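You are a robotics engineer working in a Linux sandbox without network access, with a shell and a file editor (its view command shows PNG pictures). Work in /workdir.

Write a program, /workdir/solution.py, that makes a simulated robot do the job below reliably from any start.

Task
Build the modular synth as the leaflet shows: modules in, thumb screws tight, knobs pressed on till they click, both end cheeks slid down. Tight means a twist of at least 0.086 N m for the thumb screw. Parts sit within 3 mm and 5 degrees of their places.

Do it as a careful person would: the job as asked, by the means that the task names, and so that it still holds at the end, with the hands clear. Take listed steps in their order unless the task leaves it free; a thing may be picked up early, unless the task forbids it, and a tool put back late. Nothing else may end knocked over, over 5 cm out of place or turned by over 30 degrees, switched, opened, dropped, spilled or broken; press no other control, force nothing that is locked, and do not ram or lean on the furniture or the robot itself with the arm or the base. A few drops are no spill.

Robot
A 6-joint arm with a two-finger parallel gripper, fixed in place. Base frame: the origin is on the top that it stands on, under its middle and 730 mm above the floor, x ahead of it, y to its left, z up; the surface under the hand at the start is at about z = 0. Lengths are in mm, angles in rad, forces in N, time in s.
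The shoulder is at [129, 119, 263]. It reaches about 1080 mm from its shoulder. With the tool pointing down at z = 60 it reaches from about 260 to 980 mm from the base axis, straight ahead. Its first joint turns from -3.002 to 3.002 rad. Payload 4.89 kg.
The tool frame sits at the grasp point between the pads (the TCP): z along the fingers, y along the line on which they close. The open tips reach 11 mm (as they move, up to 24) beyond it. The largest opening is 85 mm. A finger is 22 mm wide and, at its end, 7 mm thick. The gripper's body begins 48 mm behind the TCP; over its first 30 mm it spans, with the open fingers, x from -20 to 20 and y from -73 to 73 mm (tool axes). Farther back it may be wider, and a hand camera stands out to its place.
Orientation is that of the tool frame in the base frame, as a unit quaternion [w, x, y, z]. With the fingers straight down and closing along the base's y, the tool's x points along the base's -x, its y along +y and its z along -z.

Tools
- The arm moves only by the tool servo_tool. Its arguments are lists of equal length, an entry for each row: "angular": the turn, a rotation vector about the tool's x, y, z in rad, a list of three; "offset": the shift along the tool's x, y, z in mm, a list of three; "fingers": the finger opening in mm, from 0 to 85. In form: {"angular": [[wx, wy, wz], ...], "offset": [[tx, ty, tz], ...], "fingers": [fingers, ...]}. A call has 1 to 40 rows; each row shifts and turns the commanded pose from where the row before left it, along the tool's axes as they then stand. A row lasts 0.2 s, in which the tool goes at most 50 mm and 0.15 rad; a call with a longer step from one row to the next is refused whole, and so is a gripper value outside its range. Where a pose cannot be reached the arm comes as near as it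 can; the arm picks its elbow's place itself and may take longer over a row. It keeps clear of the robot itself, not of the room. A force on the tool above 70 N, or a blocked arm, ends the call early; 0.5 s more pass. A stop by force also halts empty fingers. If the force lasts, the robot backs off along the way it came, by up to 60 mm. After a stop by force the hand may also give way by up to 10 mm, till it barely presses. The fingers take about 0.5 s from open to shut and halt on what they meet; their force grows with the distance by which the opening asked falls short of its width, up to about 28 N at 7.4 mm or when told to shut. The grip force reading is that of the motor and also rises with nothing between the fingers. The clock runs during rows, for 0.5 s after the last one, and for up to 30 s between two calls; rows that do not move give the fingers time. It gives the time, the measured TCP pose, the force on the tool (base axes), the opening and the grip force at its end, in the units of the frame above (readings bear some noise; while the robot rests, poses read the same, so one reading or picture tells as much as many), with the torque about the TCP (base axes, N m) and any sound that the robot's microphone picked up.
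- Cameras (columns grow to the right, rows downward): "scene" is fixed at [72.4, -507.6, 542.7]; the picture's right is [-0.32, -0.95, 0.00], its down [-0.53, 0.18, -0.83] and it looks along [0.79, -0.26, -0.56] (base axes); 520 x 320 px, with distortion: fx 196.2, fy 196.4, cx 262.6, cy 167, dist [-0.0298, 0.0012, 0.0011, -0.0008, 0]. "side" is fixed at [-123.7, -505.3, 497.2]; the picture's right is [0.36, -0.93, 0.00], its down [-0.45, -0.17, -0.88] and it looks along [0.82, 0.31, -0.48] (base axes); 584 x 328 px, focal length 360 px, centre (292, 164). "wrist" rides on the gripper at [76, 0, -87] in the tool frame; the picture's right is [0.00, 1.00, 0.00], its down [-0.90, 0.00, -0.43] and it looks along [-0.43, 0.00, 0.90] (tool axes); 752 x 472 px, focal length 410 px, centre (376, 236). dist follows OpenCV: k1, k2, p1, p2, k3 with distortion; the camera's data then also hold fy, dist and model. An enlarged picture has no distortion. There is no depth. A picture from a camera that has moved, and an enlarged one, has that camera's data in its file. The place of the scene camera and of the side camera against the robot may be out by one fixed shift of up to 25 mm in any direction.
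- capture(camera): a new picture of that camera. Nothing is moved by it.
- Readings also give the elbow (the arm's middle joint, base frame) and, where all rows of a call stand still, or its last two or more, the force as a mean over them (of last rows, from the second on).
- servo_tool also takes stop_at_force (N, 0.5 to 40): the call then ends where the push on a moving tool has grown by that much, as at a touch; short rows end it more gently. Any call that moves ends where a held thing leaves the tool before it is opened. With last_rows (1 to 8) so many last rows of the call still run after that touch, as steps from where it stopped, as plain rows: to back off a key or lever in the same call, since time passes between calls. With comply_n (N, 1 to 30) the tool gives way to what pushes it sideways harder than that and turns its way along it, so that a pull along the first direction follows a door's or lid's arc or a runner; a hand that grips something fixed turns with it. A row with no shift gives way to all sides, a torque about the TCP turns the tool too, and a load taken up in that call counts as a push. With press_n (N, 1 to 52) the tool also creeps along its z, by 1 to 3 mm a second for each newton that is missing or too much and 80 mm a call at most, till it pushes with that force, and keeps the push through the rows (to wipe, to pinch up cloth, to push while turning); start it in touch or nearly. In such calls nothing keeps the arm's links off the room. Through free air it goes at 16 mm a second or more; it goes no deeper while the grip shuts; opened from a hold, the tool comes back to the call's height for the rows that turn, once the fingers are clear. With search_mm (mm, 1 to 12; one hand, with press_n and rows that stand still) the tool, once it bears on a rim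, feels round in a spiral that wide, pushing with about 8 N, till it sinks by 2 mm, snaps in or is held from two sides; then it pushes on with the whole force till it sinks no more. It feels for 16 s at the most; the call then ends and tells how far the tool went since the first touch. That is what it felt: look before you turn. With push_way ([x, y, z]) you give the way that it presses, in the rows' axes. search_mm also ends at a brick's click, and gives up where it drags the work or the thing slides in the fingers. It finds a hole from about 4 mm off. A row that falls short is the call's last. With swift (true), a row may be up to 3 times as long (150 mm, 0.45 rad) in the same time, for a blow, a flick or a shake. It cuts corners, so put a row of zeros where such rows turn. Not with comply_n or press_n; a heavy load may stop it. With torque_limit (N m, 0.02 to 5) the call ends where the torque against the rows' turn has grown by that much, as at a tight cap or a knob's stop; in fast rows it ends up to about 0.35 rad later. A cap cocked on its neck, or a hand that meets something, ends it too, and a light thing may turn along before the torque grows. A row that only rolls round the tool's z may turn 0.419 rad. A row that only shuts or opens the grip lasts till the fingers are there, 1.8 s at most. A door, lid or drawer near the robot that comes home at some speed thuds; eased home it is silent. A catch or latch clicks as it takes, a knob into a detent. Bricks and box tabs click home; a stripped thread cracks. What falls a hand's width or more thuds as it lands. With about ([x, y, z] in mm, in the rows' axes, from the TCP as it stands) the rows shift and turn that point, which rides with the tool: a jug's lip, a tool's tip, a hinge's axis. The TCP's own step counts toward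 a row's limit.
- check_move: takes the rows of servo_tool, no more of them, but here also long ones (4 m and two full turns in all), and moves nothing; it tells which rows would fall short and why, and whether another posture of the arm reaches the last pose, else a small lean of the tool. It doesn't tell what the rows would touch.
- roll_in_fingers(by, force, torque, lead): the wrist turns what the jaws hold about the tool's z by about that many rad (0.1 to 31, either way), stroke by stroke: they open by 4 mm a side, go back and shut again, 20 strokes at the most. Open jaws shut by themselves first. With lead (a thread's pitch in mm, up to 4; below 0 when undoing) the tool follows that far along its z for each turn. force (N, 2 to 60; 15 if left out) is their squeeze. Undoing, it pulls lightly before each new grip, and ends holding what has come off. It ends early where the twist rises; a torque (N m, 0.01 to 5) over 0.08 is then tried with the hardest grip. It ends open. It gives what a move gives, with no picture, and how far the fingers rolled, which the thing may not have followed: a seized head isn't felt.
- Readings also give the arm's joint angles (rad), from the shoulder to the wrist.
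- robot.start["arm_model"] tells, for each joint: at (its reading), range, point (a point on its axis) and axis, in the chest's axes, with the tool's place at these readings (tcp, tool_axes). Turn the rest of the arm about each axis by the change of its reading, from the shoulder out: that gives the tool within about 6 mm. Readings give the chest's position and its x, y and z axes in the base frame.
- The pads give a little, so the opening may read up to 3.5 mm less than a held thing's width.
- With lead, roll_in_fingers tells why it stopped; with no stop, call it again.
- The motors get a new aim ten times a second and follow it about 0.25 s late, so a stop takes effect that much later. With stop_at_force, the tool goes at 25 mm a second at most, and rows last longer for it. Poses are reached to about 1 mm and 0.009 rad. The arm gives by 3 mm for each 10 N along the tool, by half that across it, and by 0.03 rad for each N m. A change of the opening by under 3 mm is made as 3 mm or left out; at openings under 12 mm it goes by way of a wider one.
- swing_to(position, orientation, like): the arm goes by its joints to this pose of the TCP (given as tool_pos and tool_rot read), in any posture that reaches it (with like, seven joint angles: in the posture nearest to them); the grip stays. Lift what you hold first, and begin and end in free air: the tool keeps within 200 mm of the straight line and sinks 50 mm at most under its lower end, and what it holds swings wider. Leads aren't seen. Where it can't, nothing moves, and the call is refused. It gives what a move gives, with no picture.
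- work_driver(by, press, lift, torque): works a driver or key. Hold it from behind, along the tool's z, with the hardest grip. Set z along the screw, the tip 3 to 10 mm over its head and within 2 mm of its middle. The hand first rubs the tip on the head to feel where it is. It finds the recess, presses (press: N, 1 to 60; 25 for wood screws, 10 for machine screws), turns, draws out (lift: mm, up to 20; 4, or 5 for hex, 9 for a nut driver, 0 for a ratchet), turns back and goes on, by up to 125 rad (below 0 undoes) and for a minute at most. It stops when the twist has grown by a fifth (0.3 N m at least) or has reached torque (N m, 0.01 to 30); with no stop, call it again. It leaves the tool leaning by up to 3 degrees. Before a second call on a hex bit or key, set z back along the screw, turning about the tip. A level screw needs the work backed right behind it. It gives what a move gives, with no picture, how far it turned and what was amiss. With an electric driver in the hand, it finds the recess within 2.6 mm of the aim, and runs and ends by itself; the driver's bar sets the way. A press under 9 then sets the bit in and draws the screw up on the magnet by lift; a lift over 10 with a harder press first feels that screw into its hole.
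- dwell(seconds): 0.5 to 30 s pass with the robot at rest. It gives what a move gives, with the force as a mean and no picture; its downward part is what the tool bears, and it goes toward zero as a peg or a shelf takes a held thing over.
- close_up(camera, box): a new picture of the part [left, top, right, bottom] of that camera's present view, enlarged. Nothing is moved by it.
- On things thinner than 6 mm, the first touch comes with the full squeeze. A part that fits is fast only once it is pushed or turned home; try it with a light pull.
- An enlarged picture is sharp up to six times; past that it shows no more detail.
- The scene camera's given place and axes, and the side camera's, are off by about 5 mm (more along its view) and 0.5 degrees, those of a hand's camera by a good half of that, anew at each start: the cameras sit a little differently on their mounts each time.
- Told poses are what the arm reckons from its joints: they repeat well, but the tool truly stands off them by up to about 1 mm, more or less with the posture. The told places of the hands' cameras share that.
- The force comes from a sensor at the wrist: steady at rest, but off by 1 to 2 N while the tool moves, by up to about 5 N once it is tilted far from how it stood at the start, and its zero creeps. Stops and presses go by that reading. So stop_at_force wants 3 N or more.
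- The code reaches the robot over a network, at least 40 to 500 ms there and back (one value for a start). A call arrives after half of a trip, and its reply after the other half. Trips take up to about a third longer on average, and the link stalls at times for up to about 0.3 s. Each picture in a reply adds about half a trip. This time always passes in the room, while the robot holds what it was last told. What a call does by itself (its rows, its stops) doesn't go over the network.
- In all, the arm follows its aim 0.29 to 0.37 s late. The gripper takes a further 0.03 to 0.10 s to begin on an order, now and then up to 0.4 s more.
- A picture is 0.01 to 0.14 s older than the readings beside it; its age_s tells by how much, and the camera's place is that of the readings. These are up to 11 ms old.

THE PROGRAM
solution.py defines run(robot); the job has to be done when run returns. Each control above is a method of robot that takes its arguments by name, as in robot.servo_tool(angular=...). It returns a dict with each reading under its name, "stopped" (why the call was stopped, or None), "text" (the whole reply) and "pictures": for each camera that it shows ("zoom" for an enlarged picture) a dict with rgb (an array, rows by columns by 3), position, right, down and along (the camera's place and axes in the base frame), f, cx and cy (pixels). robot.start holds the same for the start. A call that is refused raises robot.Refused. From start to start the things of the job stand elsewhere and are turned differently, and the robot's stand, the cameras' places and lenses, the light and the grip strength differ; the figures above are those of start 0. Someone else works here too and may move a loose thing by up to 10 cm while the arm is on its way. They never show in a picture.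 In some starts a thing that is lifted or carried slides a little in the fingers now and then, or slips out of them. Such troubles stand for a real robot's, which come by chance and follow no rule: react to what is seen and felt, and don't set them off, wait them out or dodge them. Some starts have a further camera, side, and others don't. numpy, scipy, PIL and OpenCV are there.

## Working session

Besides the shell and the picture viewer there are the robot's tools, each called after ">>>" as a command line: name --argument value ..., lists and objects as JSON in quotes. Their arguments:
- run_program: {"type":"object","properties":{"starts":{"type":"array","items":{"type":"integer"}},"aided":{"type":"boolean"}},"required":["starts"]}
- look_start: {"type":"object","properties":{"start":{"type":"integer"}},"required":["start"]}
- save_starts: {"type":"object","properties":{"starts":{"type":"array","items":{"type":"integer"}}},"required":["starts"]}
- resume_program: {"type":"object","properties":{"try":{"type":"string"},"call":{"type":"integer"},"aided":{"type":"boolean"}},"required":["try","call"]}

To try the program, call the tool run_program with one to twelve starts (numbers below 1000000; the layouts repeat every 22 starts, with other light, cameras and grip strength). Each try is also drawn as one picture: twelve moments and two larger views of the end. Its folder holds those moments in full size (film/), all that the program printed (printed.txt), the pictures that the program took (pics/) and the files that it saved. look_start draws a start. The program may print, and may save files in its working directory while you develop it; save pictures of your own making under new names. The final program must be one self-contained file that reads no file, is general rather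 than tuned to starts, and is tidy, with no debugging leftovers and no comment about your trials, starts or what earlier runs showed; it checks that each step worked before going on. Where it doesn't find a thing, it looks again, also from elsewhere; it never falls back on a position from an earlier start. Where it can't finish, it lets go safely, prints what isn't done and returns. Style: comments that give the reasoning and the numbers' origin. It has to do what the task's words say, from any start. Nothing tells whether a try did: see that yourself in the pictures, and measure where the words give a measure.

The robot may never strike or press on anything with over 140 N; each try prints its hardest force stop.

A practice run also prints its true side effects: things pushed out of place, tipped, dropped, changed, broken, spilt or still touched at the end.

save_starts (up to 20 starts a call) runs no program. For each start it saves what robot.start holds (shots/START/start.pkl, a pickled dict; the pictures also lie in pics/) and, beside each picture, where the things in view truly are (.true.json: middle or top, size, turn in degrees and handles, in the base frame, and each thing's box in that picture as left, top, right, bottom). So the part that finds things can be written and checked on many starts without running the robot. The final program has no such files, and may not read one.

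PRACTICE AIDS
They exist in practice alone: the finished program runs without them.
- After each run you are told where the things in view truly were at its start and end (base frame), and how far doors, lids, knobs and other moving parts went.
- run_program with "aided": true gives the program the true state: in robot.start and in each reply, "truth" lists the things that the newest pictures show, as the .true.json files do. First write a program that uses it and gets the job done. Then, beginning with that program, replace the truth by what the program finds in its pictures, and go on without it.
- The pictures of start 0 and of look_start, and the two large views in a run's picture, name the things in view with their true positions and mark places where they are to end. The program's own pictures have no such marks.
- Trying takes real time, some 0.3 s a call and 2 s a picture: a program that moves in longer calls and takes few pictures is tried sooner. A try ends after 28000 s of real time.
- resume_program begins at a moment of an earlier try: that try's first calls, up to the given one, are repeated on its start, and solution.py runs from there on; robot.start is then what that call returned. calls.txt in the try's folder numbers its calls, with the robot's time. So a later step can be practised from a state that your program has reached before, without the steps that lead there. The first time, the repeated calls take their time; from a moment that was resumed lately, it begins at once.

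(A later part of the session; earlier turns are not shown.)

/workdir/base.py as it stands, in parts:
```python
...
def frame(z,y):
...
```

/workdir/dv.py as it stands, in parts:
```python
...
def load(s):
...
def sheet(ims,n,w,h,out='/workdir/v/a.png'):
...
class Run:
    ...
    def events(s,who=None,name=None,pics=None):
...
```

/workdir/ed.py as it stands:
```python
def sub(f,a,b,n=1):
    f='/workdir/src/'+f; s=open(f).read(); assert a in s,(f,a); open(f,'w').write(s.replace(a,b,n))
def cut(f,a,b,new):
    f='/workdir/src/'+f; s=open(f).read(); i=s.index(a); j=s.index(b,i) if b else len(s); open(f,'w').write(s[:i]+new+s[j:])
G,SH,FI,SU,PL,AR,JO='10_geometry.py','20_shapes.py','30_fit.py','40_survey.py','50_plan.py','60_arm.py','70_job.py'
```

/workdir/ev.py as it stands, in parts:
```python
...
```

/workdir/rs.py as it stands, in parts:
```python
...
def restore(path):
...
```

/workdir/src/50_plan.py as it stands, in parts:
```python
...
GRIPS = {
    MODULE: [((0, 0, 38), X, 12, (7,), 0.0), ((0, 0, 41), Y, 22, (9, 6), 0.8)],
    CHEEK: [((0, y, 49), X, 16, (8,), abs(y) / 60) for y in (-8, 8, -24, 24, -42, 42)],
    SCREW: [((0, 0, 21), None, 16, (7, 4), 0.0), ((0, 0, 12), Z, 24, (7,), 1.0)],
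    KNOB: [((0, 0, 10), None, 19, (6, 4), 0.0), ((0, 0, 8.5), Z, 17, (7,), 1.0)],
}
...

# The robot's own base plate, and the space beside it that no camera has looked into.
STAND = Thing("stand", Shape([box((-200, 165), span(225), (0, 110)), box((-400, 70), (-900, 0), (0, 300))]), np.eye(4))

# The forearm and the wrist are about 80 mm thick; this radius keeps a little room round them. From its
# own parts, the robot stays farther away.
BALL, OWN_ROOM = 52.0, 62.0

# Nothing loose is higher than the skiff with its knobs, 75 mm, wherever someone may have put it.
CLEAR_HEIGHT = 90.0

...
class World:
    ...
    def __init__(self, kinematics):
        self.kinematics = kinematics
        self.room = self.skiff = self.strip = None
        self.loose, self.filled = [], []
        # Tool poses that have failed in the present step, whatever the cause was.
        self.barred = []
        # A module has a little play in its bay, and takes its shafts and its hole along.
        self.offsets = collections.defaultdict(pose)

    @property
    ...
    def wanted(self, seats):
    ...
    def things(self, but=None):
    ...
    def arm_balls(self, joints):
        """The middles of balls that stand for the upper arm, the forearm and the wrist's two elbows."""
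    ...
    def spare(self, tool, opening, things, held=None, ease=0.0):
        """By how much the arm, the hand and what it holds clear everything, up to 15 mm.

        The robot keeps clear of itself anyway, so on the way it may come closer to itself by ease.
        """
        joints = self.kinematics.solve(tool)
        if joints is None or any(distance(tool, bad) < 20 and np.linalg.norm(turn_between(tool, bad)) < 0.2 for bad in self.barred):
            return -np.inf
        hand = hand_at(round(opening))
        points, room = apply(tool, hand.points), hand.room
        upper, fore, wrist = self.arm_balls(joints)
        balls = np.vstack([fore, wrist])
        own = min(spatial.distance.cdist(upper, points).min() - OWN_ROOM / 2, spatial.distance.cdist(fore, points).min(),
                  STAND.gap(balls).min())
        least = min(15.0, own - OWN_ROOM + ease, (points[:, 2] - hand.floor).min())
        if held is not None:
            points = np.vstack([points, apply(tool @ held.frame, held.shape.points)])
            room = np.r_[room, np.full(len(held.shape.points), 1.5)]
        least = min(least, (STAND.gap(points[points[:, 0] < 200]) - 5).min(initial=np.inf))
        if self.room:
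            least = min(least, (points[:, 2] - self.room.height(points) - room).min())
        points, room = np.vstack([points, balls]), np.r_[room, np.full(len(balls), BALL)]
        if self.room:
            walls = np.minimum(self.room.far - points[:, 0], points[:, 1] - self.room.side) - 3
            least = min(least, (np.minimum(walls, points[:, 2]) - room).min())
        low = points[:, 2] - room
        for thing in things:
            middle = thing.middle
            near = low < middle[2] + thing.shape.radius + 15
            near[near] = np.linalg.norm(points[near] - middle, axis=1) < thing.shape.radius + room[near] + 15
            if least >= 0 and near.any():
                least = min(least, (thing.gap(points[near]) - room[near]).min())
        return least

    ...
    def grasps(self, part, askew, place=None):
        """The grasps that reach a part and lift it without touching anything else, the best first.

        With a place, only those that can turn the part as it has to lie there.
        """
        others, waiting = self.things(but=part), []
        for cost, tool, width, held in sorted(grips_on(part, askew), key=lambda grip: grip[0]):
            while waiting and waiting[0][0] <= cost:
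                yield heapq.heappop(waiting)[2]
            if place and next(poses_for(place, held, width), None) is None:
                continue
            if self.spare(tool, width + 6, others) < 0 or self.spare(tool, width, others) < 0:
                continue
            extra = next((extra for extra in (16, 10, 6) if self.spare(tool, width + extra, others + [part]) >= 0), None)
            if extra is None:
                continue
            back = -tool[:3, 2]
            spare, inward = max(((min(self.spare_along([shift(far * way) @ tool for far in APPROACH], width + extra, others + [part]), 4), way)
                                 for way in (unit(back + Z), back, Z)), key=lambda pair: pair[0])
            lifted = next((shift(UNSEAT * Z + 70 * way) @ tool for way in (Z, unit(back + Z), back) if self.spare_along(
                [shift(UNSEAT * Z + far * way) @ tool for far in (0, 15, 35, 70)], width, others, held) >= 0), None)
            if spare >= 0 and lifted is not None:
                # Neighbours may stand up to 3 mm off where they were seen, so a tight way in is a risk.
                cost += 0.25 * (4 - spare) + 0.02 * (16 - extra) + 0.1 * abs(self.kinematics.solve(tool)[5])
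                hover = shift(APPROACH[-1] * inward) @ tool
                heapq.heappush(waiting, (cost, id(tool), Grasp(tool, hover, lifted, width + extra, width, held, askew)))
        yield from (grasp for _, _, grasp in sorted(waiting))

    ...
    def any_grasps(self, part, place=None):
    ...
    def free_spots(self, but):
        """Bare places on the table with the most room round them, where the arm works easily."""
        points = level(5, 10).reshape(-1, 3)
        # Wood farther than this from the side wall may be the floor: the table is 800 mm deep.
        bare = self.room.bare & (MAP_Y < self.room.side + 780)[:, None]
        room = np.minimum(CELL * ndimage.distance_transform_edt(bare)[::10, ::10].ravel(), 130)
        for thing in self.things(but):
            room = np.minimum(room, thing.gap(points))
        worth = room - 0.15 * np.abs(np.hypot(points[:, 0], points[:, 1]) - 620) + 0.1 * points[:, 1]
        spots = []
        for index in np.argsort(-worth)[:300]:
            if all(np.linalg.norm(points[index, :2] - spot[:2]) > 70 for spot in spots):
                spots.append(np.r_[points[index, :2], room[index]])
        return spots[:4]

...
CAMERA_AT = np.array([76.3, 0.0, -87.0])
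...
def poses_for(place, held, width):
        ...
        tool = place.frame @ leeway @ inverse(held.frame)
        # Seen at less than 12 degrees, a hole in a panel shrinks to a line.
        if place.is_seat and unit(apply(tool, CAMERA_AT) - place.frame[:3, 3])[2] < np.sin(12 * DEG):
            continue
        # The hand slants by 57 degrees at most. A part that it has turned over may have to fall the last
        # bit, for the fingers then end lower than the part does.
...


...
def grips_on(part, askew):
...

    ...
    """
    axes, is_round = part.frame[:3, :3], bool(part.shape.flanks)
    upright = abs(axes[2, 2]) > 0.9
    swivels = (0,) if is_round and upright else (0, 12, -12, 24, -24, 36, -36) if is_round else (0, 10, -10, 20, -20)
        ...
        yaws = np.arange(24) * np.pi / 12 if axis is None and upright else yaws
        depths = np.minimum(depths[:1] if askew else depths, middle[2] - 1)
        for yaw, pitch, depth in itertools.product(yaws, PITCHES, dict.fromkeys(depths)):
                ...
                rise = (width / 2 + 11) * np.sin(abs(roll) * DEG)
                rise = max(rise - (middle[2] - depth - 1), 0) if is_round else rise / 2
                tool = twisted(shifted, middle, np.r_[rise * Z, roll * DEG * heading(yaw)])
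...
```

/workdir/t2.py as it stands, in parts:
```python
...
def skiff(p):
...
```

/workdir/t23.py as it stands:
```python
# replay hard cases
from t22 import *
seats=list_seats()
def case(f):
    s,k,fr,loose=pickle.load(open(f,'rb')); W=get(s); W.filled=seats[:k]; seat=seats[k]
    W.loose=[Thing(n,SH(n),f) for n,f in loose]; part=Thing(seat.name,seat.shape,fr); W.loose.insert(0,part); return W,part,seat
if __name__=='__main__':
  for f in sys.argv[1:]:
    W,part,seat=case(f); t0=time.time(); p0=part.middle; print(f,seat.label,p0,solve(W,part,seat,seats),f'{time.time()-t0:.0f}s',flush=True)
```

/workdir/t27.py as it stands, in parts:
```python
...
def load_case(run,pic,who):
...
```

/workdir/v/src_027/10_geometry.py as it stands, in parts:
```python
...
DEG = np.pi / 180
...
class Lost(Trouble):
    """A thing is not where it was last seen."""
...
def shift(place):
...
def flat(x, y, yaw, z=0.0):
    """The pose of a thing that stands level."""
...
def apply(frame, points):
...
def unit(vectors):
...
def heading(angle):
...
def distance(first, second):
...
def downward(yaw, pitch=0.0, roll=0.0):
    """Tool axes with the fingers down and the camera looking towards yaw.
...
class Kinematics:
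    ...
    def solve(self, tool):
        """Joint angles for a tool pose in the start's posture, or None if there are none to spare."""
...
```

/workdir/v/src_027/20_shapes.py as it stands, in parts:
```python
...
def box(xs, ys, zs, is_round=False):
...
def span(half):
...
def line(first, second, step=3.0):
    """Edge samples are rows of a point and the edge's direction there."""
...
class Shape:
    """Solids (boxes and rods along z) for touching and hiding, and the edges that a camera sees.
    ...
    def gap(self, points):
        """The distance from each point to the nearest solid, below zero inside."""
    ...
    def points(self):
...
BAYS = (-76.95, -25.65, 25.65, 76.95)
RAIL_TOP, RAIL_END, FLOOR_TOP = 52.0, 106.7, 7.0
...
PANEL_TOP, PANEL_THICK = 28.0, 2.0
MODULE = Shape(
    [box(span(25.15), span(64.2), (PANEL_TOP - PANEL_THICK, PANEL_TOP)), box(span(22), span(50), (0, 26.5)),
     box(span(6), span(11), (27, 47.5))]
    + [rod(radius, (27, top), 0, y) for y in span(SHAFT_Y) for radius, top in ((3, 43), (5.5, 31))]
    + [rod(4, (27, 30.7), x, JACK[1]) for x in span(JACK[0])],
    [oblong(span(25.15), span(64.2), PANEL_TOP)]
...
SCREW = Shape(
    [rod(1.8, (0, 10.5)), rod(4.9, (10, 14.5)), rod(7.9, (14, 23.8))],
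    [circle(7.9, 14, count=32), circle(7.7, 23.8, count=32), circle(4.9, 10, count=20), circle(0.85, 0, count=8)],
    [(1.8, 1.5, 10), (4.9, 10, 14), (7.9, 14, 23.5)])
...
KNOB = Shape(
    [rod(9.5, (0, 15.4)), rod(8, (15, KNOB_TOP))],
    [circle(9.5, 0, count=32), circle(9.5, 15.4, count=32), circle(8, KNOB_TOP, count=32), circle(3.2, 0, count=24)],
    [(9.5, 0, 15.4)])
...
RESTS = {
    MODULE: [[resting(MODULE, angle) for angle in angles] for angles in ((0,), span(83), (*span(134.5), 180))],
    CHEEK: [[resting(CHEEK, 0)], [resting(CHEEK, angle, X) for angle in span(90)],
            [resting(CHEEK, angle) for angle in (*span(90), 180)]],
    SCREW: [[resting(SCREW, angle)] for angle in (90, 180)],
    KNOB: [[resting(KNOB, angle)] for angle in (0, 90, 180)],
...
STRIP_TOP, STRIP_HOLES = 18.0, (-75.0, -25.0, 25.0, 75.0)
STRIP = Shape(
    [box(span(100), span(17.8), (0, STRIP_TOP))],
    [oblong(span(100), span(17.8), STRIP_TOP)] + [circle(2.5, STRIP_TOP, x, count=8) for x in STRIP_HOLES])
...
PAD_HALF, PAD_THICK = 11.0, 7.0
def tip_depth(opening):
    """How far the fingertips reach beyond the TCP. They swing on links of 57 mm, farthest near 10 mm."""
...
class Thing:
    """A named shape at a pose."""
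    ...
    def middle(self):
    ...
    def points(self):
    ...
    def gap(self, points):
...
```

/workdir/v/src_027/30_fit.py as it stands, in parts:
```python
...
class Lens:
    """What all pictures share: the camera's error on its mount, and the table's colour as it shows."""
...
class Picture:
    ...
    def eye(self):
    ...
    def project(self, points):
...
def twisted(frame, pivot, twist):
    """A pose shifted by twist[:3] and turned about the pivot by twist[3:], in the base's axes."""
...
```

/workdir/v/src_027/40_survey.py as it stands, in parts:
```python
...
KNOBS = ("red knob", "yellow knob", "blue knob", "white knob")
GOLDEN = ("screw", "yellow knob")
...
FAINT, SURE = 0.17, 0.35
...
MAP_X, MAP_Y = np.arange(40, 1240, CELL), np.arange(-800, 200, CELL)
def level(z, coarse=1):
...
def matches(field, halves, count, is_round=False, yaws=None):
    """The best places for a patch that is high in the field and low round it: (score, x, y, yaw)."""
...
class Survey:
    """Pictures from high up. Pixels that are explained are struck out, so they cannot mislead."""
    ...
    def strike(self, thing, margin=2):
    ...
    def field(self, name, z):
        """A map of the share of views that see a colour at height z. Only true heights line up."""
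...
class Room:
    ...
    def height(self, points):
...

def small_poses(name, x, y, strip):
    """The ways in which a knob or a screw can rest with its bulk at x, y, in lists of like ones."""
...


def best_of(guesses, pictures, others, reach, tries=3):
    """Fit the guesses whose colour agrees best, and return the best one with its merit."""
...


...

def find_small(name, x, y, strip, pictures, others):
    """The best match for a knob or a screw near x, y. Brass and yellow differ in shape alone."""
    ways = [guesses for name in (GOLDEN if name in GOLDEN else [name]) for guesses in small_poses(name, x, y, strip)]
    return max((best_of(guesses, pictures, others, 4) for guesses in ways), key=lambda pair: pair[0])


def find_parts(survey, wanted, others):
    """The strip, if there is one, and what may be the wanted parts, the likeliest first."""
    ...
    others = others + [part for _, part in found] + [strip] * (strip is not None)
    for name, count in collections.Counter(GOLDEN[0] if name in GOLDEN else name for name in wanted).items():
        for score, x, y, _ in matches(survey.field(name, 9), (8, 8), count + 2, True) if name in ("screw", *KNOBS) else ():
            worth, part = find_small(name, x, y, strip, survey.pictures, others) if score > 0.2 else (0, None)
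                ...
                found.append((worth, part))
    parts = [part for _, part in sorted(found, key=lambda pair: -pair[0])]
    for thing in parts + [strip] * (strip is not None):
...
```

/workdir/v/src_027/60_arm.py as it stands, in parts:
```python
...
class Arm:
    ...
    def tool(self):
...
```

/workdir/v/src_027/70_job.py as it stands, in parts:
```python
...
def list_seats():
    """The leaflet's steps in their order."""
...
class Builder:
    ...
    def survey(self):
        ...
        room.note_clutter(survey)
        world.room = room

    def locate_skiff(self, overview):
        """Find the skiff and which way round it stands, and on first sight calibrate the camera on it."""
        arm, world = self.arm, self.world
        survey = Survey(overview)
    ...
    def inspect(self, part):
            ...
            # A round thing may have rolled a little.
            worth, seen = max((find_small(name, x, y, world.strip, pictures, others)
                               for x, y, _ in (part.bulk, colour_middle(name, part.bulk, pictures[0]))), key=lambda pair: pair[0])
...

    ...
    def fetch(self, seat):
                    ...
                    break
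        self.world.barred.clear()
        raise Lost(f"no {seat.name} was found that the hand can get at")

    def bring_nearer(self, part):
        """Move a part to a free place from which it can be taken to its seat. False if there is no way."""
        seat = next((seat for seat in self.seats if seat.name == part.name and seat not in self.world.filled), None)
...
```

View /workdir/v/a.png

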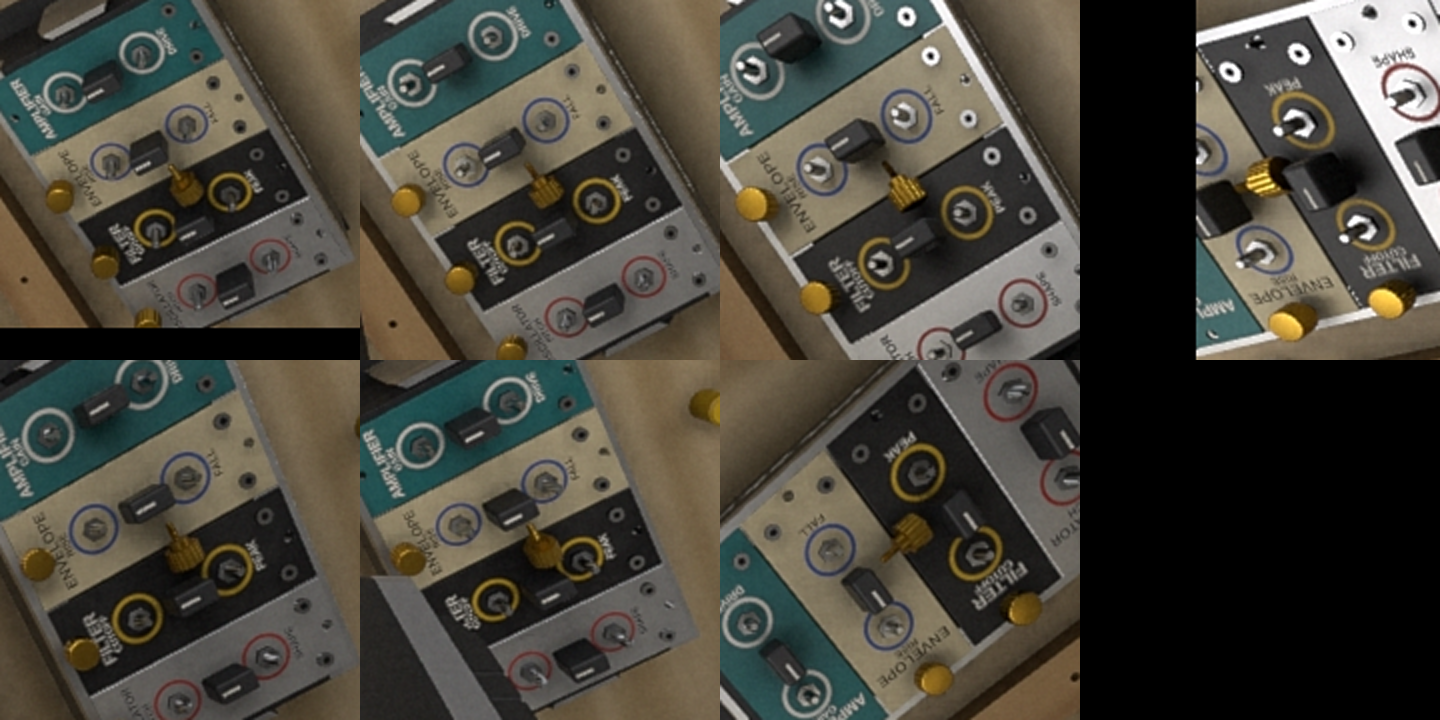

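```bash
cd /workdir; cat > /tmp/e.py <<'E'
from ed import *
cut(SU,'def small_poses(','def best_of(','''def floor_at(x, y, things):
    """The height of what a small part at x, y lies on: a module's panel, the strip or the table."""
    tops = [(thing, thing.frame[2, 3] + {MODULE: PANEL_TOP, STRIP: STRIP_TOP}[thing.shape])
            for thing in things if thing.shape in (MODULE, STRIP)]
    return max((top for thing, top in tops if thing.gap(np.array([[x, y, top - 1]]))[0] < 1), default=0.0)


def small_poses(name, x, y, others):
    """The ways in which a knob or a screw can rest with its bulk at x, y, in lists of like ones."""
    shape, floor = SCREW if name == "screw" else KNOB, floor_at(x, y, others)
    ways = [[flat(x, y, yaw, floor) @ rest for yaw in np.arange(0, 360, 20 if abs(rest[2, 2]) < 0.9 else 360) * DEG]
            for [rest] in RESTS[shape]]
    holes = [other.frame @ shift((along, 0, STRIP_TOP - 10)) for other in others if other.shape is STRIP for along in STRIP_HOLES]
    ways += [[hole] for hole in holes if shape is SCREW and np.hypot(hole[0, 3] - x, hole[1, 3] - y) < 20]
    return [[Thing(name, shape, frame) for frame in frames] for frames in ways]


''')
sub(SU,'def find_small(name, x, y, strip, pictures, others):','def find_small(name, x, y, pictures, others):')
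sub(SU,'for guesses in small_poses(name, x, y, strip)]','for guesses in small_poses(name, x, y, others)]')
sub(SU,'def find_parts(survey, wanted, others):','''def spot_small(survey, wanted, floor, others, where=True):
    """Likely screws and knobs of the wanted kinds, with their merits, in the part of a level that is marked."""
    for name, count in collections.Counter(GOLDEN[0] if name in GOLDEN else name for name in wanted).items():
        if name in ("screw", *KNOBS):
            spots = matches(survey.field(name, floor + 9) * where, (8, 8), count + 2, True)
            yield from (find_small(name, x, y, survey.pictures, others) for score, x, y, _ in spots if score > 0.2)


def find_strays(pictures, wanted, skiff, others):
    """Screws and knobs that have fallen onto the panels. The printed rings have their colours, so only sure ones count."""
    survey, on_skiff = Survey(pictures), skiff.gap(level(RAIL_TOP).reshape(-1, 3)).reshape(len(MAP_Y), -1) < 8
    for thing in (thing for thing in others if thing.shape.flanks):
        survey.strike(thing)
    return [part for worth, part in spot_small(survey, wanted, RAIL_TOP, others, on_skiff) if worth > SURE]


def find_parts(survey, wanted, others):''')
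cut(SU,'    for name, count in collections.Counter(GOLDEN[0] if name in GOLDEN else name for name in wanted).items():\n        for score','    parts = [part for','''    found += [(worth, part) for worth, part in spot_small(survey, wanted, 0, others) if worth > FAINT]
''')
sub(JO,'find_small(name, x, y, world.strip, pictures, others)','find_small(name, x, y, pictures, others)')
sub(JO,'''        world.room = room

    def locate''','''        world.room = room
        if world.modules == len(BAYS):
            world.loose[:0] = find_strays(pictures, wanted, world.skiff, world.things())

    def locate''')
sub(PL,'''    axes, is_round = part.frame[:3, :3], bool(part.shape.flanks)
''','''    axes, is_round, floor = part.frame[:3, :3], bool(part.shape.flanks), part.points[:, 2].min()
''')
sub(PL,'depths, middle[2] - 1)','depths, middle[2] - floor - 1)')
sub(PL,'(middle[2] - depth - 1), 0)','(middle[2] - floor - depth - 1), 0)')
sub(PL,'''        # Seen at less than 12 degrees, a hole in a panel shrinks to a line.
        if place.is_seat and unit(apply(tool, CAMERA_AT) - place.frame[:3, 3])[2] < np.sin(12 * DEG):
            continue
''','''        # Seen at less than 12 degrees, a hole in a panel shrinks to a line. Seen from on top, a screw's
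        # head hides its tip.
        sight = unit(apply(tool, CAMERA_AT) - place.frame[:3, 3])
        if place.is_seat and (sight[2] < np.sin(12 * DEG) or held.shape is SCREW and tool[2, 0] > 0.25):
            continue
''')
sub(PL,'''        worth = room - 0.15 * np.abs(np.hypot(points[:, 0], points[:, 1]) - 620) + 0.1 * points[:, 1]
''','''        # What slips from the fingers may roll on for 200 mm, so spots near the table's open edge count less.
        edgeward = points[:, 1] - self.room.side - 480
        worth = room - 0.15 * np.abs(np.hypot(points[:, 0], points[:, 1]) - 620) + np.minimum(0.1 * edgeward, -0.3 * edgeward)
''')
E
./py /tmp/e.py; cat > t29.py <<'E'
# strays on the deck in stored re-surveys
from dv import *
from rs import restore
import re
for run in sys.argv[1:]:
    R=Run(run); log=open(R.d+'/log.txt').read(); states=sorted(glob.glob(R.d+'/state_*'))
    for k,(w,r,th,P,O) in enumerate(itertools.islice(R.events(who=['survey']),5)):
        call=int(re.search(r'^ *(\d+) p%d '%P[-1].index,log,re.M).group(1)); b=restore([s for s in states if int(s.split('_')[-2])<=call][-1]); W=b.world
        if W.skiff is None or W.modules<4: continue
        W.loose=[]; t0=time.time(); wanted=W.wanted(b.seats); things=W.things()
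        survey, on = Survey(P), W.skiff.gap(level(RAIL_TOP).reshape(-1, 3)).reshape(len(MAP_Y), -1) < 8
        for t in things:
            if t.shape.flanks: survey.strike(t)
        res=sorted(spot_small(survey,wanted,RAIL_TOP,things,on),key=lambda p:-p[0])
        print(run,call,len(W.filled),[(round(a,2),p.name,np.round(p.middle).tolist()) for a,p in res[:3]],f'{time.time()-t0:.0f}s',flush=True)
E
./py t29.py 027_start50; ./py t29.py $(ls runs | grep -E '^02[347]_' | grep -v start50)
```

```text
027_start50 309 7 [(np.float64(0.49), 'screw', [540.0, -280.0, 62.0]), (np.float64(0.21), 'white knob', [599.0, -340.0, 64.0]), (np.float64(0.19), 'white knob', [565.0, -328.0, 64.0])] 8s
027_start50 330 7 [(np.float64(0.5), 'screw', [540.0, -280.0, 62.0]), (np.float64(0.22), 'white knob', [602.0, -339.0, 63.0]), (np.float64(0.2), 'white knob', [563.0, -330.0, 63.0])] 7s
027_start50 351 7 [(np.float64(0.49), 'screw', [540.0, -280.0, 62.0]), (np.float64(0.21), 'white knob', [602.0, -340.0, 63.0]), (np.float64(0.2), 'white knob', [563.0, -327.0, 64.0])] 7s
027_start50 372 7 [(np.float64(0.5), 'screw', [540.0, -280.0, 62.0]), (np.float64(0.23), 'white knob', [601.0, -339.0, 63.0]), (np.float64(0.19), 'white knob', [635.0, -338.0, 63.0])] 8s
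023_start1 313 9 [(np.float64(0.25), 'white knob', [623.0, -119.0, 63.0]), (np.float64(0.24), 'white knob', [586.0, -116.0, 62.0]), (np.float64(0.22), 'white knob', [621.0, -100.0, 63.0])] 3s
023_start1 560 17 [] 0s
023_start1 585 17 [] 0s
023_start1 610 17 [] 0s
023_start10 482 17 [] 0s
023_start11 272 7 [(np.float64(0.19), 'white knob', [675.0, -313.0, 63.0]), (np.float64(0.17), 'white knob', [636.0, -300.0, 64.0]), (np.float64(0.14), 'white knob', [710.0, -314.0, 63.0])] 7s
023_start2 263 6 [(np.float64(0.25), 'white knob', [712.0, -356.0, 63.0]), (np.float64(0.23), 'white knob', [747.0, -355.0, 64.0]), (np.float64(0.2), 'white knob', [674.0, -345.0, 64.0])] 4s
023_start2 355 6 [(np.float64(0.25), 'white knob', [709.0, -357.0, 64.0]), (np.float64(0.21), 'white knob', [745.0, -356.0, 64.0]), (np.float64(0.18), 'white knob', [673.0, -345.0, 64.0])] 5s
023_start6 232 5 [(np.float64(0.21), 'white knob', [602.0, -338.0, 63.0]), (np.float64(0.21), 'white knob', [635.0, -338.0, 63.0]), (np.float64(0.18), 'white knob', [566.0, -325.0, 63.0])] 6s
023_start6 262 5 [(np.float64(0.22), 'white knob', [602.0, -338.0, 63.0]), (np.float64(0.19), 'white knob', [636.0, -336.0, 63.0]), (np.float64(0.18), 'white knob', [563.0, -324.0, 63.0])] 5s
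023_start6 630 17 [] 0s
023_start6 655 17 [] 0s
023_start8 231 4 [(np.float64(0.19), 'white knob', [634.0, -325.0, 63.0]), (np.float64(0.17), 'white knob', [703.0, -277.0, 62.0]), (np.float64(0.14), 'white knob', [669.0, -285.0, 63.0])] 5s
023_start8 368 7 [(np.float64(0.21), 'white knob', [668.0, -340.0, 63.0]), (np.float64(0.2), 'white knob', [633.0, -328.0, 63.0]), (np.float64(0.18), 'white knob', [701.0, -339.0, 63.0])] 6s
023_start8 527 12 [(np.float64(0.18), 'white knob', [695.0, -326.0, 63.0]), (np.float64(0.17), 'white knob', [630.0, -327.0, 62.0]), (np.float64(0.17), 'white knob', [699.0, -275.0, 63.0])] 5s
023_start9 146 4 [(np.float64(0.2), 'white knob', [633.0, -132.0, 64.0]), (np.float64(0.19), 'white knob', [594.0, -90.0, 64.0]), (np.float64(0.15), 'white knob', [661.0, -70.0, 63.0])] 4s
023_start9 219 5 [(np.float64(0.31), 'white knob', [650.0, -97.0, 64.0]), (np.float64(0.27), 'white knob', [657.0, -64.0, 64.0]), (np.float64(0.2), 'white knob', [637.0, -126.0, 64.0])] 3s
023_start9 330 6 [(np.float64(0.22), 'white knob', [650.0, -97.0, 64.0]), (np.float64(0.2), 'white knob', [633.0, -133.0, 63.0]), (np.float64(0.19), 'white knob', [599.0, -86.0, 64.0])] 6s
024_start27 286 7 [(np.float64(0.28), 'white knob', [593.0, -89.0, 62.0]), (np.float64(0.22), 'white knob', [557.0, -96.0, 62.0]), (np.float64(0.21), 'white knob', [521.0, -110.0, 62.0])] 3s
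024_start27 555 17 [] 0s
024_start28 259 6 [(np.float64(0.2), 'white knob', [599.0, -340.0, 64.0]), (np.float64(0.2), 'white knob', [634.0, -337.0, 63.0]), (np.float64(0.2), 'white knob', [563.0, -330.0, 64.0])] 5sTraceback (most recent call last):
  File "/workdir/t29.py", line 8, in <module>
    call=int(re.search(r'^ *(\d+) p%d '%P[-1].index,log,re.M).group(1)); b=restore([s for s in states if int(s.split('_')[-2])<=call][-1]); W=b.world
                                                                           ~~~~~~~^^^^^^^^^^^^^^^^^^^^^^^^^^^^^^^^^^^^^^^^^^^^^^^^^^^^^^^^
  File "/workdir/rs.py", line 12, in restore
    w.room=Room.__new__(Room); w.room.__dict__.update({k:dec(v,b) for k,v in s['room'].items()})
                                                                             ^^^^^^^^^^^^^^^
AttributeError: 'NoneType' object has no attribute 'items'
```

```bash
cd /workdir; ./py t28.py; ./py ev.py 027_start56 121,122 2 472 nocrop; cat t25.py
```

```text
-2.4 -2.4 leaflet hand [-11.    11.5   -4.51] [290.37  71.98   8.49] 17 [ 0.09 -0.3  -0.95] [-0.91  0.37 -0.2 ] [-1.28  0.64  2.22  3.17  1.57 -0.87] 5.7
-2.4 -2.4 leaflet hand [ 11.   -11.5   -4.51] [290.37  71.98   8.49] 17 [ 0.09 -0.3  -0.95] [ 0.91 -0.37  0.2 ] [-1.28  0.64  2.22  3.17  1.57  2.27] 5.6
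-2.4 -2.4 leaflet hand [-7.5  21.75  7.28] [279.44  66.24  20.3 ] 17 [ 0.04 -0.41 -0.91] [-0.92  0.35 -0.19] [-1.23  0.67  2.24  3.33  1.67 -0.86] 7.1
-2.4 -2.4 leaflet hand [  7.5  -21.75   7.28] [279.44  68.16  20.3 ] 17 [ 0.04 -0.41 -0.91] [ 0.92 -0.35  0.19] [-1.23  0.67  2.24  3.33  1.67  2.29] 7.0
-2.6 -2.6 leaflet hand [-2.5  25.    7.28] [287.1   56.36  40.67] 17 [-0.05 -0.41 -0.91] [-0.83  0.53 -0.19] [-1.19  0.67  2.21  3.26  1.77 -0.62] 7.9
-2.6 -2.6 leaflet hand [  2.5  -25.     7.28] [287.1   64.91  40.67] 17 [-0.05 -0.41 -0.91] [ 0.83 -0.53  0.19] [-1.19  0.67  2.21  3.26  1.77  2.52] 7.8
-2.7 -2.7 leaflet hand [ -2.5  -26.    -4.67] [229.47  57.09  11.3 ] 19 [-0.01 -0.71 -0.71] [-0.01 -0.71  0.71] [-1.14  0.9   2.28  3.92  1.89 -2.81] 1.0
-2.7 -2.7 leaflet hand [-7.5  18.5   7.28] [273.44  73.03   0.57] 17 [ 0.12 -0.39 -0.91] [-0.97  0.15 -0.19] [-1.29  0.67  2.27  3.36  1.56 -1.09] 6.3
-25.2 1.9 clutter [319.91  80.95 -25.25] 17 [ 0.21 -0.   -0.98] [ 0.98 -0.02  0.21] [-1.4   0.6   2.09  2.73  1.37  1.77] 2.8
-25.2 1.9 clutter [319.91  80.95 -25.25] 17 [ 0.21 -0.   -0.98] [-0.98  0.02 -0.21] [-1.4   0.6   2.09  2.73  1.37 -1.37] 2.9
[ 59.9   0.  263. ]
from t23 import *
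def detail(W,part,tool,width,others):
    h=hand_at(round(width)); pts=apply(tool,h.points); j=W.kinematics.solve(tool); u,f,w=W.arm_balls(j); b=np.vstack([f,w]); r=[]
    for L in others:
        g=L.gap(pts)-h.room; gb=L.gap(b)-BALL; r+=[(g.min(),f'{L.name} hand {h.points[g.argmin()]}'),(gb.min(),f'{L.name} ball {gb.argmin()}')]
    r+=[((pts[:,2]-h.floor).min(),'floor'),((pts[:,2]-W.room.height(pts)-h.room).min(),'clutter'),((pts[:,1]-W.room.side-3-h.room).min(),'side hand'),((b[:,1]-W.room.side-3-BALL).min(),'side ball'),((W.room.far-pts[:,0]-3-h.room).min(),'far hand'),((W.room.far-b[:,0]-3-BALL).min(),'far ball')]
    return min(r)
for f in sys.argv[1:] if __name__=="__main__" else []:
    W,part,seat=case(f); others=W.things(but=part); res=[]
    print(f,part.middle,part.frame[:3,2],'leaflet',W.room.leaflet.frame[:3,3],np.degrees(yaw_of(W.room.leaflet.frame)),'side',W.room.side,'in skiff',apply(inverse(W.skiff.frame),part.middle),W.skiff.frame[:3,:3].T@part.frame[:3,2])
    for askew in (0,1):
        for cost,tool,width,held in grips_on(part,askew):
            if W.kinematics.solve(tool) is not None: res.append((*detail(W,part,tool,width+6,others),askew,width,tool,cost))
    res.sort(key=lambda r:-r[0]); print(len(res),'reachable')
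    for r in res[:4]: print('  ',round(r[0],1),r[1],r[2],r[3],r[4][:3,2],round(r[5],1),'own',round(W.spare(r[4],r[3]+6,others+[part]),1))
```

View /workdir/v/a.png

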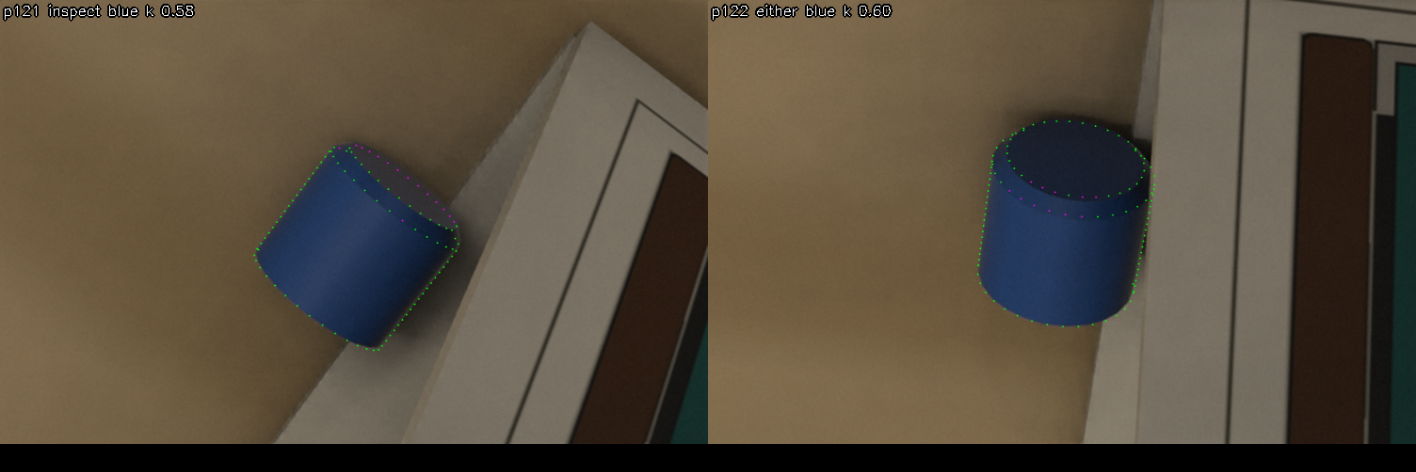

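```bash
cd /workdir; cat > /tmp/a.py <<'E'
from dv import *
ims=[]
for s in (45,47,49,50,52,54,56,53):
    R=Run(f'027_start{s}')
    f=R.files[8]; j=json.load(open(f[:-3]+'json')); j['rgb']=cv2.imread(f)[...,::-1].copy(); P=Picture(j,Lens(),np.eye(4),85); im=cv2.imread(f)
    for x in (0,70,140):
        q=P.project(np.array([[x,-700,0.],[x,0,0.]])).astype(int); cv2.line(im,tuple(q[0]),tuple(q[1]),(0,0,255),1)
    ims.append(im)
sheet(ims,4,376,236)
im=cv2.imread('runs/027_start56/film.png'); print(im.shape); a=cv2.imread('v/a.png'); im=im[-im.shape[0]*2//5:]; im=cv2.resize(im,None,fx=a.shape[1]/im.shape[1],fy=a.shape[1]/im.shape[1]); cv2.imwrite('v/a.png',np.vstack([a,im[:,:a.shape[1]]]))
E
./py /tmp/a.py
```

```text
(1000, 1280, 3)
```

View /workdir/v/a.png

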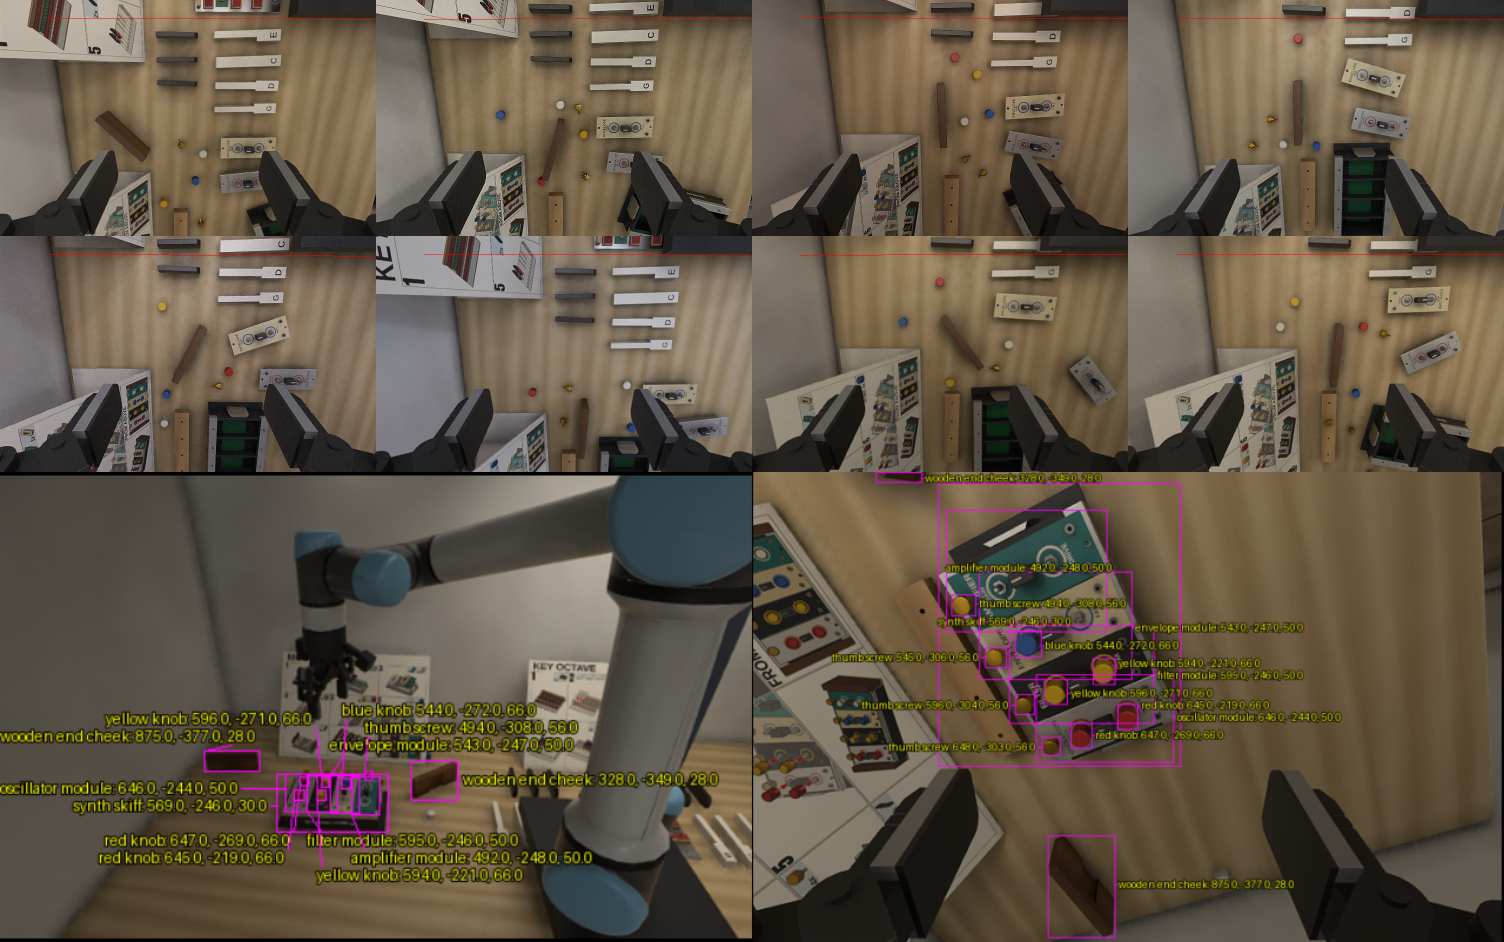

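```bash
cd /workdir; cat > /tmp/e.py <<'E'
from ed import *
sub(JO,'find_strays(pictures, wanted, world.skiff, world.things())','find_strays(pictures, wanted[:1], world.skiff, world.things())')
E
./py /tmp/e.py; ls data/hard_*; cat > t30.py <<'E'
from t27 import *
import t23
def rnd_grips(part,n,rng):
    axes, is_round, floor = part.frame[:3, :3], bool(part.shape.flanks), part.points[:, 2].min()
    upright = abs(axes[2, 2]) > 0.9
    for middle, axis, width, depths, cost in GRIPS[part.shape]:
        middle, across = apply(part.frame, middle), unit(np.cross(axes[:, 2], Z)) if axis is None else axes @ axis
        if abs(across[2]) > 0.5: continue
        for _ in range(n):
            yaw=np.arctan2(across[1], across[0]) + rng.choice([-0.5, 0.5]) * np.pi
            if axis is None and upright: yaw=rng.uniform(0,6.28)
            pitch=rng.uniform(-57,57)*DEG; depth=min(rng.uniform(3,7),middle[2]-floor-1); swivel=rng.uniform(-36,36)*(1 if is_round else .55); roll=rng.uniform(-21,21)*(1 if is_round else .66); aside=rng.uniform(-8,8)*is_round
            slope, ahead = abs(pitch) + 1e-6, heading(yaw) * (1 if pitch <= 0 else -1)
            behind = depth * np.tan(slope)
            half = (min(depth / np.tan(slope), 2 * PAD_HALF / np.cos(slope) - behind) + behind) / 2
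            if abs(aside)>half-2.5: aside*=max(half-2.5,0)/8
            tips = middle + (PAD_HALF * np.cos(slope) + behind - half) * ahead + (PAD_HALF * np.sin(slope) - depth) * Z
            square = shift(tips) @ downward(yaw, pitch) @ shift(-tip_depth(width) * Z)
            shifted = shift(aside * ahead) @ square
            rise = (width / 2 + 11) * np.sin(abs(roll) * DEG)
            rise = max(rise - (middle[2] - floor - depth - 1), 0) if is_round else rise / 2
            tool = twisted(shifted, middle, np.r_[rise * Z, roll * DEG * heading(yaw)])
            tool = twisted(tool, middle, np.r_[0, 0, 0, swivel * DEG * Z])
            yield tool,width,np.round([pitch/DEG,depth,swivel,roll,aside])
cases=[('56',lambda:load_case('027_start56',122,['either'])[:2]),('49',lambda:load_case('027_start49',79,['inspect'])[:2])]+[(f,lambda f=f:t23.case(f)[:2]) for f in sorted(glob.glob('data/hard_*'))]
if __name__=='__main__':
  for name,get_ in cases:
    W,part=get_()
    if name not in('56','49') and next(W.any_grasps(part),None): continue
    others=W.things(but=part); rng=np.random.default_rng(0); t0=time.time(); res=[]
    for tool,width,par in rnd_grips(part,8000,rng):
        s=W.spare(tool,width+6,others+[part])
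        if s>-3: res.append((s,width,par))
    res.sort(key=lambda r:-r[0]); print(name,part.name,part.middle,sum(r[0]>=0 for r in res),len(res),[(round(r[0],1),r[1],r[2].tolist()) for r in res[:3]],f'{time.time()-t0:.0f}s',flush=True)
E
./py t30.py
```

```text
data/hard_10_1_1.pkl
data/hard_1_1_0.pkl
data/hard_3_1_3.pkl
data/hard_4_1_3.pkl
data/hard_5_1_1.pkl
56 blue knob [ 343.01 -480.7     9.32] 1 475 [(np.float64(0.3), 17, [-7.0, 7.0, -7.0, -15.0, -6.0]), (np.float64(-0.0), 19, [25.0, 6.0, 8.0, -18.0, -4.0]), (np.float64(-0.0), 17, [45.0, 4.0, 14.0, 16.0, 0.0])] 22s
49 screw [ 871.04 -537.86    7.9 ] 0 219 [(np.float64(-0.0), 16, [44.0, 3.0, 25.0, -17.0, 1.0]), (np.float64(-0.0), 24, [42.0, 4.0, -3.0, 20.0, 1.0]), (np.float64(-0.0), 16, [-40.0, 6.0, 23.0, -4.0, -1.0])] 9s
data/hard_1_1_0.pkl red knob [ 938.36 -509.18    8.5 ] 0 117 [(np.float64(-0.0), 19, [-42.0, 4.0, -20.0, 3.0, -1.0]), (np.float64(-0.1), 19, [45.0, 4.0, -35.0, -17.0, -1.0]), (np.float64(-0.1), 19, [53.0, 4.0, 13.0, 10.0, -1.0])] 3s
data/hard_3_1_3.pkl cheek [ 887.65 -626.68   28.  ] 0 0 [] 6s
data/hard_4_1_3.pkl screw [ 619.55 -169.16    7.9 ] 486 1617 [(np.float64(1.2), 16, [-7.0, 4.0, 20.0, 3.0, -6.0]), (np.float64(1.2), 16, [24.0, 6.0, 31.0, 20.0, -6.0]), (np.float64(1.2), 16, [25.0, 7.0, 31.0, 20.0, -4.0])] 23s
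data/hard_5_1_1.pkl screw [ 794.28 -588.61    7.9 ] 0 330 [(np.float64(-0.0), 24, [54.0, 7.0, -35.0, -3.0, -3.0]), (np.float64(-0.0), 24, [44.0, 7.0, -7.0, -18.0, 1.0]), (np.float64(-0.0), 24, [3.0, 6.0, 25.0, 16.0, 2.0])] 10s
```

```bash
cd /workdir; cat > /tmp/e.py <<'E'
from ed import *
cut(PL,"# The robot's own base plate, and","# Nothing loose is higher",'''# The robot's own base plate, and the space beside it that no camera has looked into.
BASE = Shape([box((-200, 165), span(225), (0, 110))])
STAND = Shape([*BASE.solids, box((-400, 70), (-900, 0), (0, 300))])

# The radius of the forearm and the wrist, and the room round them. From its own parts, the robot
# keeps their middle line farther away.
BALL, BALL_ROOM, OWN_ROOM = 40.0, 12.0, 62.0

''')
sub(PL,'''        self.barred = []
''','''        self.barred = []
        # The share of the usual room that is kept round the arm and between the fingers and a part.
        self.caution = 1.0
''')
cut(PL,"        points, room = apply(tool, hand.points), hand.room\n","        low = points[:, 2] - room",'''        points, room = apply(tool, hand.points), self.caution * hand.room
        upper, fore, wrist = self.arm_balls(joints)
        balls = np.vstack([fore, wrist])
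        own = min(spatial.distance.cdist(upper, points).min() - OWN_ROOM / 2, spatial.distance.cdist(fore, points).min(),
                  BASE.gap(balls).min())
        least = min(15.0, own - OWN_ROOM + ease, (points[:, 2] - hand.floor).min())
        if held is not None:
            points = np.vstack([points, apply(tool @ held.frame, held.shape.points)])
            room = np.r_[room, np.full(len(held.shape.points), 1.5 * self.caution)]
        if self.room:
            least = min(least, (points[:, 2] - self.room.height(points) - room).min())
        points, room = np.vstack([points, balls]), np.r_[room, np.full(len(balls), BALL + self.caution * BALL_ROOM)]
        near = points[:, 0] - room < STAND.high[0] + 15
        least = min(least, (STAND.gap(points[near]) - room[near]).min(initial=np.inf))
        if self.room:
            walls = np.minimum(self.room.far - points[:, 0], points[:, 1] - self.room.side) - 3
            least = min(least, (np.minimum(walls, points[:, 2]) - room).min())
''')
sub(PL,'''        others, waiting = self.things(but=part), []
''','''        others, waiting, extras = self.things(but=part), [], self.caution * np.array([16, 10, 6])
''')
sub(PL,'self.spare(tool, width + 6, others) < 0','self.spare(tool, width + extras[-1], others) < 0')
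sub(PL,'for extra in (16, 10, 6) if','for extra in extras if')
sub(JO,'''        self.world.barred.clear()
        raise Lost(f"no {seat.name} was found''','''        self.world.barred.clear()
        if blocked:
            # The last stretch to a part goes by touch, so a cramped one is worth a try with less room.
            self.world.caution = 0.4
        raise Lost(f"no {seat.name} was found''')
sub(JO,'''                world.barred.clear()
                return
''','''                world.barred, world.caution = [], 1.0
                return
''')
E
./py /tmp/e.py; cat > t31.py <<'E'
from t27 import *
import t23
for name,get_ in [('56',lambda:load_case('027_start56',122,['either'])[:3]),('49',lambda:load_case('027_start49',79,['inspect'])[:3])]+[(f,lambda f=f:t23.case(f)) for f in sorted(glob.glob('data/hard_*'))]:
  for c in (1,.4):
    W,part,seat=get_(); W.caution=c; t0=time.time(); n=len(list(itertools.islice(W.any_grasps(part),50))); p0=part.middle
    r=solve(W,part,seat,t23.seats if name[0]=='d' else list_seats()); print(name,c,seat.label,p0,n,r,f'{time.time()-t0:.0f}s',flush=True)
    if 'ok' in r: break
E
./py t31.py
```

```text
56 1 front blue knob [ 343.01 -480.7     9.32] 0 FAIL 16s
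56 0.4 front blue knob [ 343.01 -480.7     9.32] 0 FAIL 17s
49 1 thumb screw of the amplifier [ 871.04 -537.86    7.9 ] 0 FAIL 5s
49 0.4 thumb screw of the amplifier [ 871.04 -537.86    7.9 ] 0 FAIL 5s
data/hard_10_1_1.pkl 1 thumb screw of the oscillator [ 719.65 -312.53    7.9 ] 6 a>ok 14s
data/hard_1_1_0.pkl 1 front red knob [ 938.36 -509.18    8.5 ] 0 FAIL 3s
data/hard_1_1_0.pkl 0.4 front red knob [ 938.36 -509.18    8.5 ] 0 FAIL 3s
data/hard_3_1_3.pkl 1 left cheek [ 887.65 -626.68   28.  ] 0 FAIL 1s
data/hard_3_1_3.pkl 0.4 left cheek [ 887.65 -626.68   28.  ] 0 FAIL 1s
data/hard_4_1_3.pkl 1 thumb screw of the filter [ 619.55 -169.16    7.9 ] 0 FAIL 42s
data/hard_4_1_3.pkl 0.4 thumb screw of the filter [ 619.55 -169.16    7.9 ] 2 a>ok 27s
data/hard_5_1_1.pkl 1 thumb screw of the amplifier [ 794.28 -588.61    7.9 ] 0 FAIL 4s
data/hard_5_1_1.pkl 0.4 thumb screw of the amplifier [ 794.28 -588.61    7.9 ] 0 FAIL 4s
```

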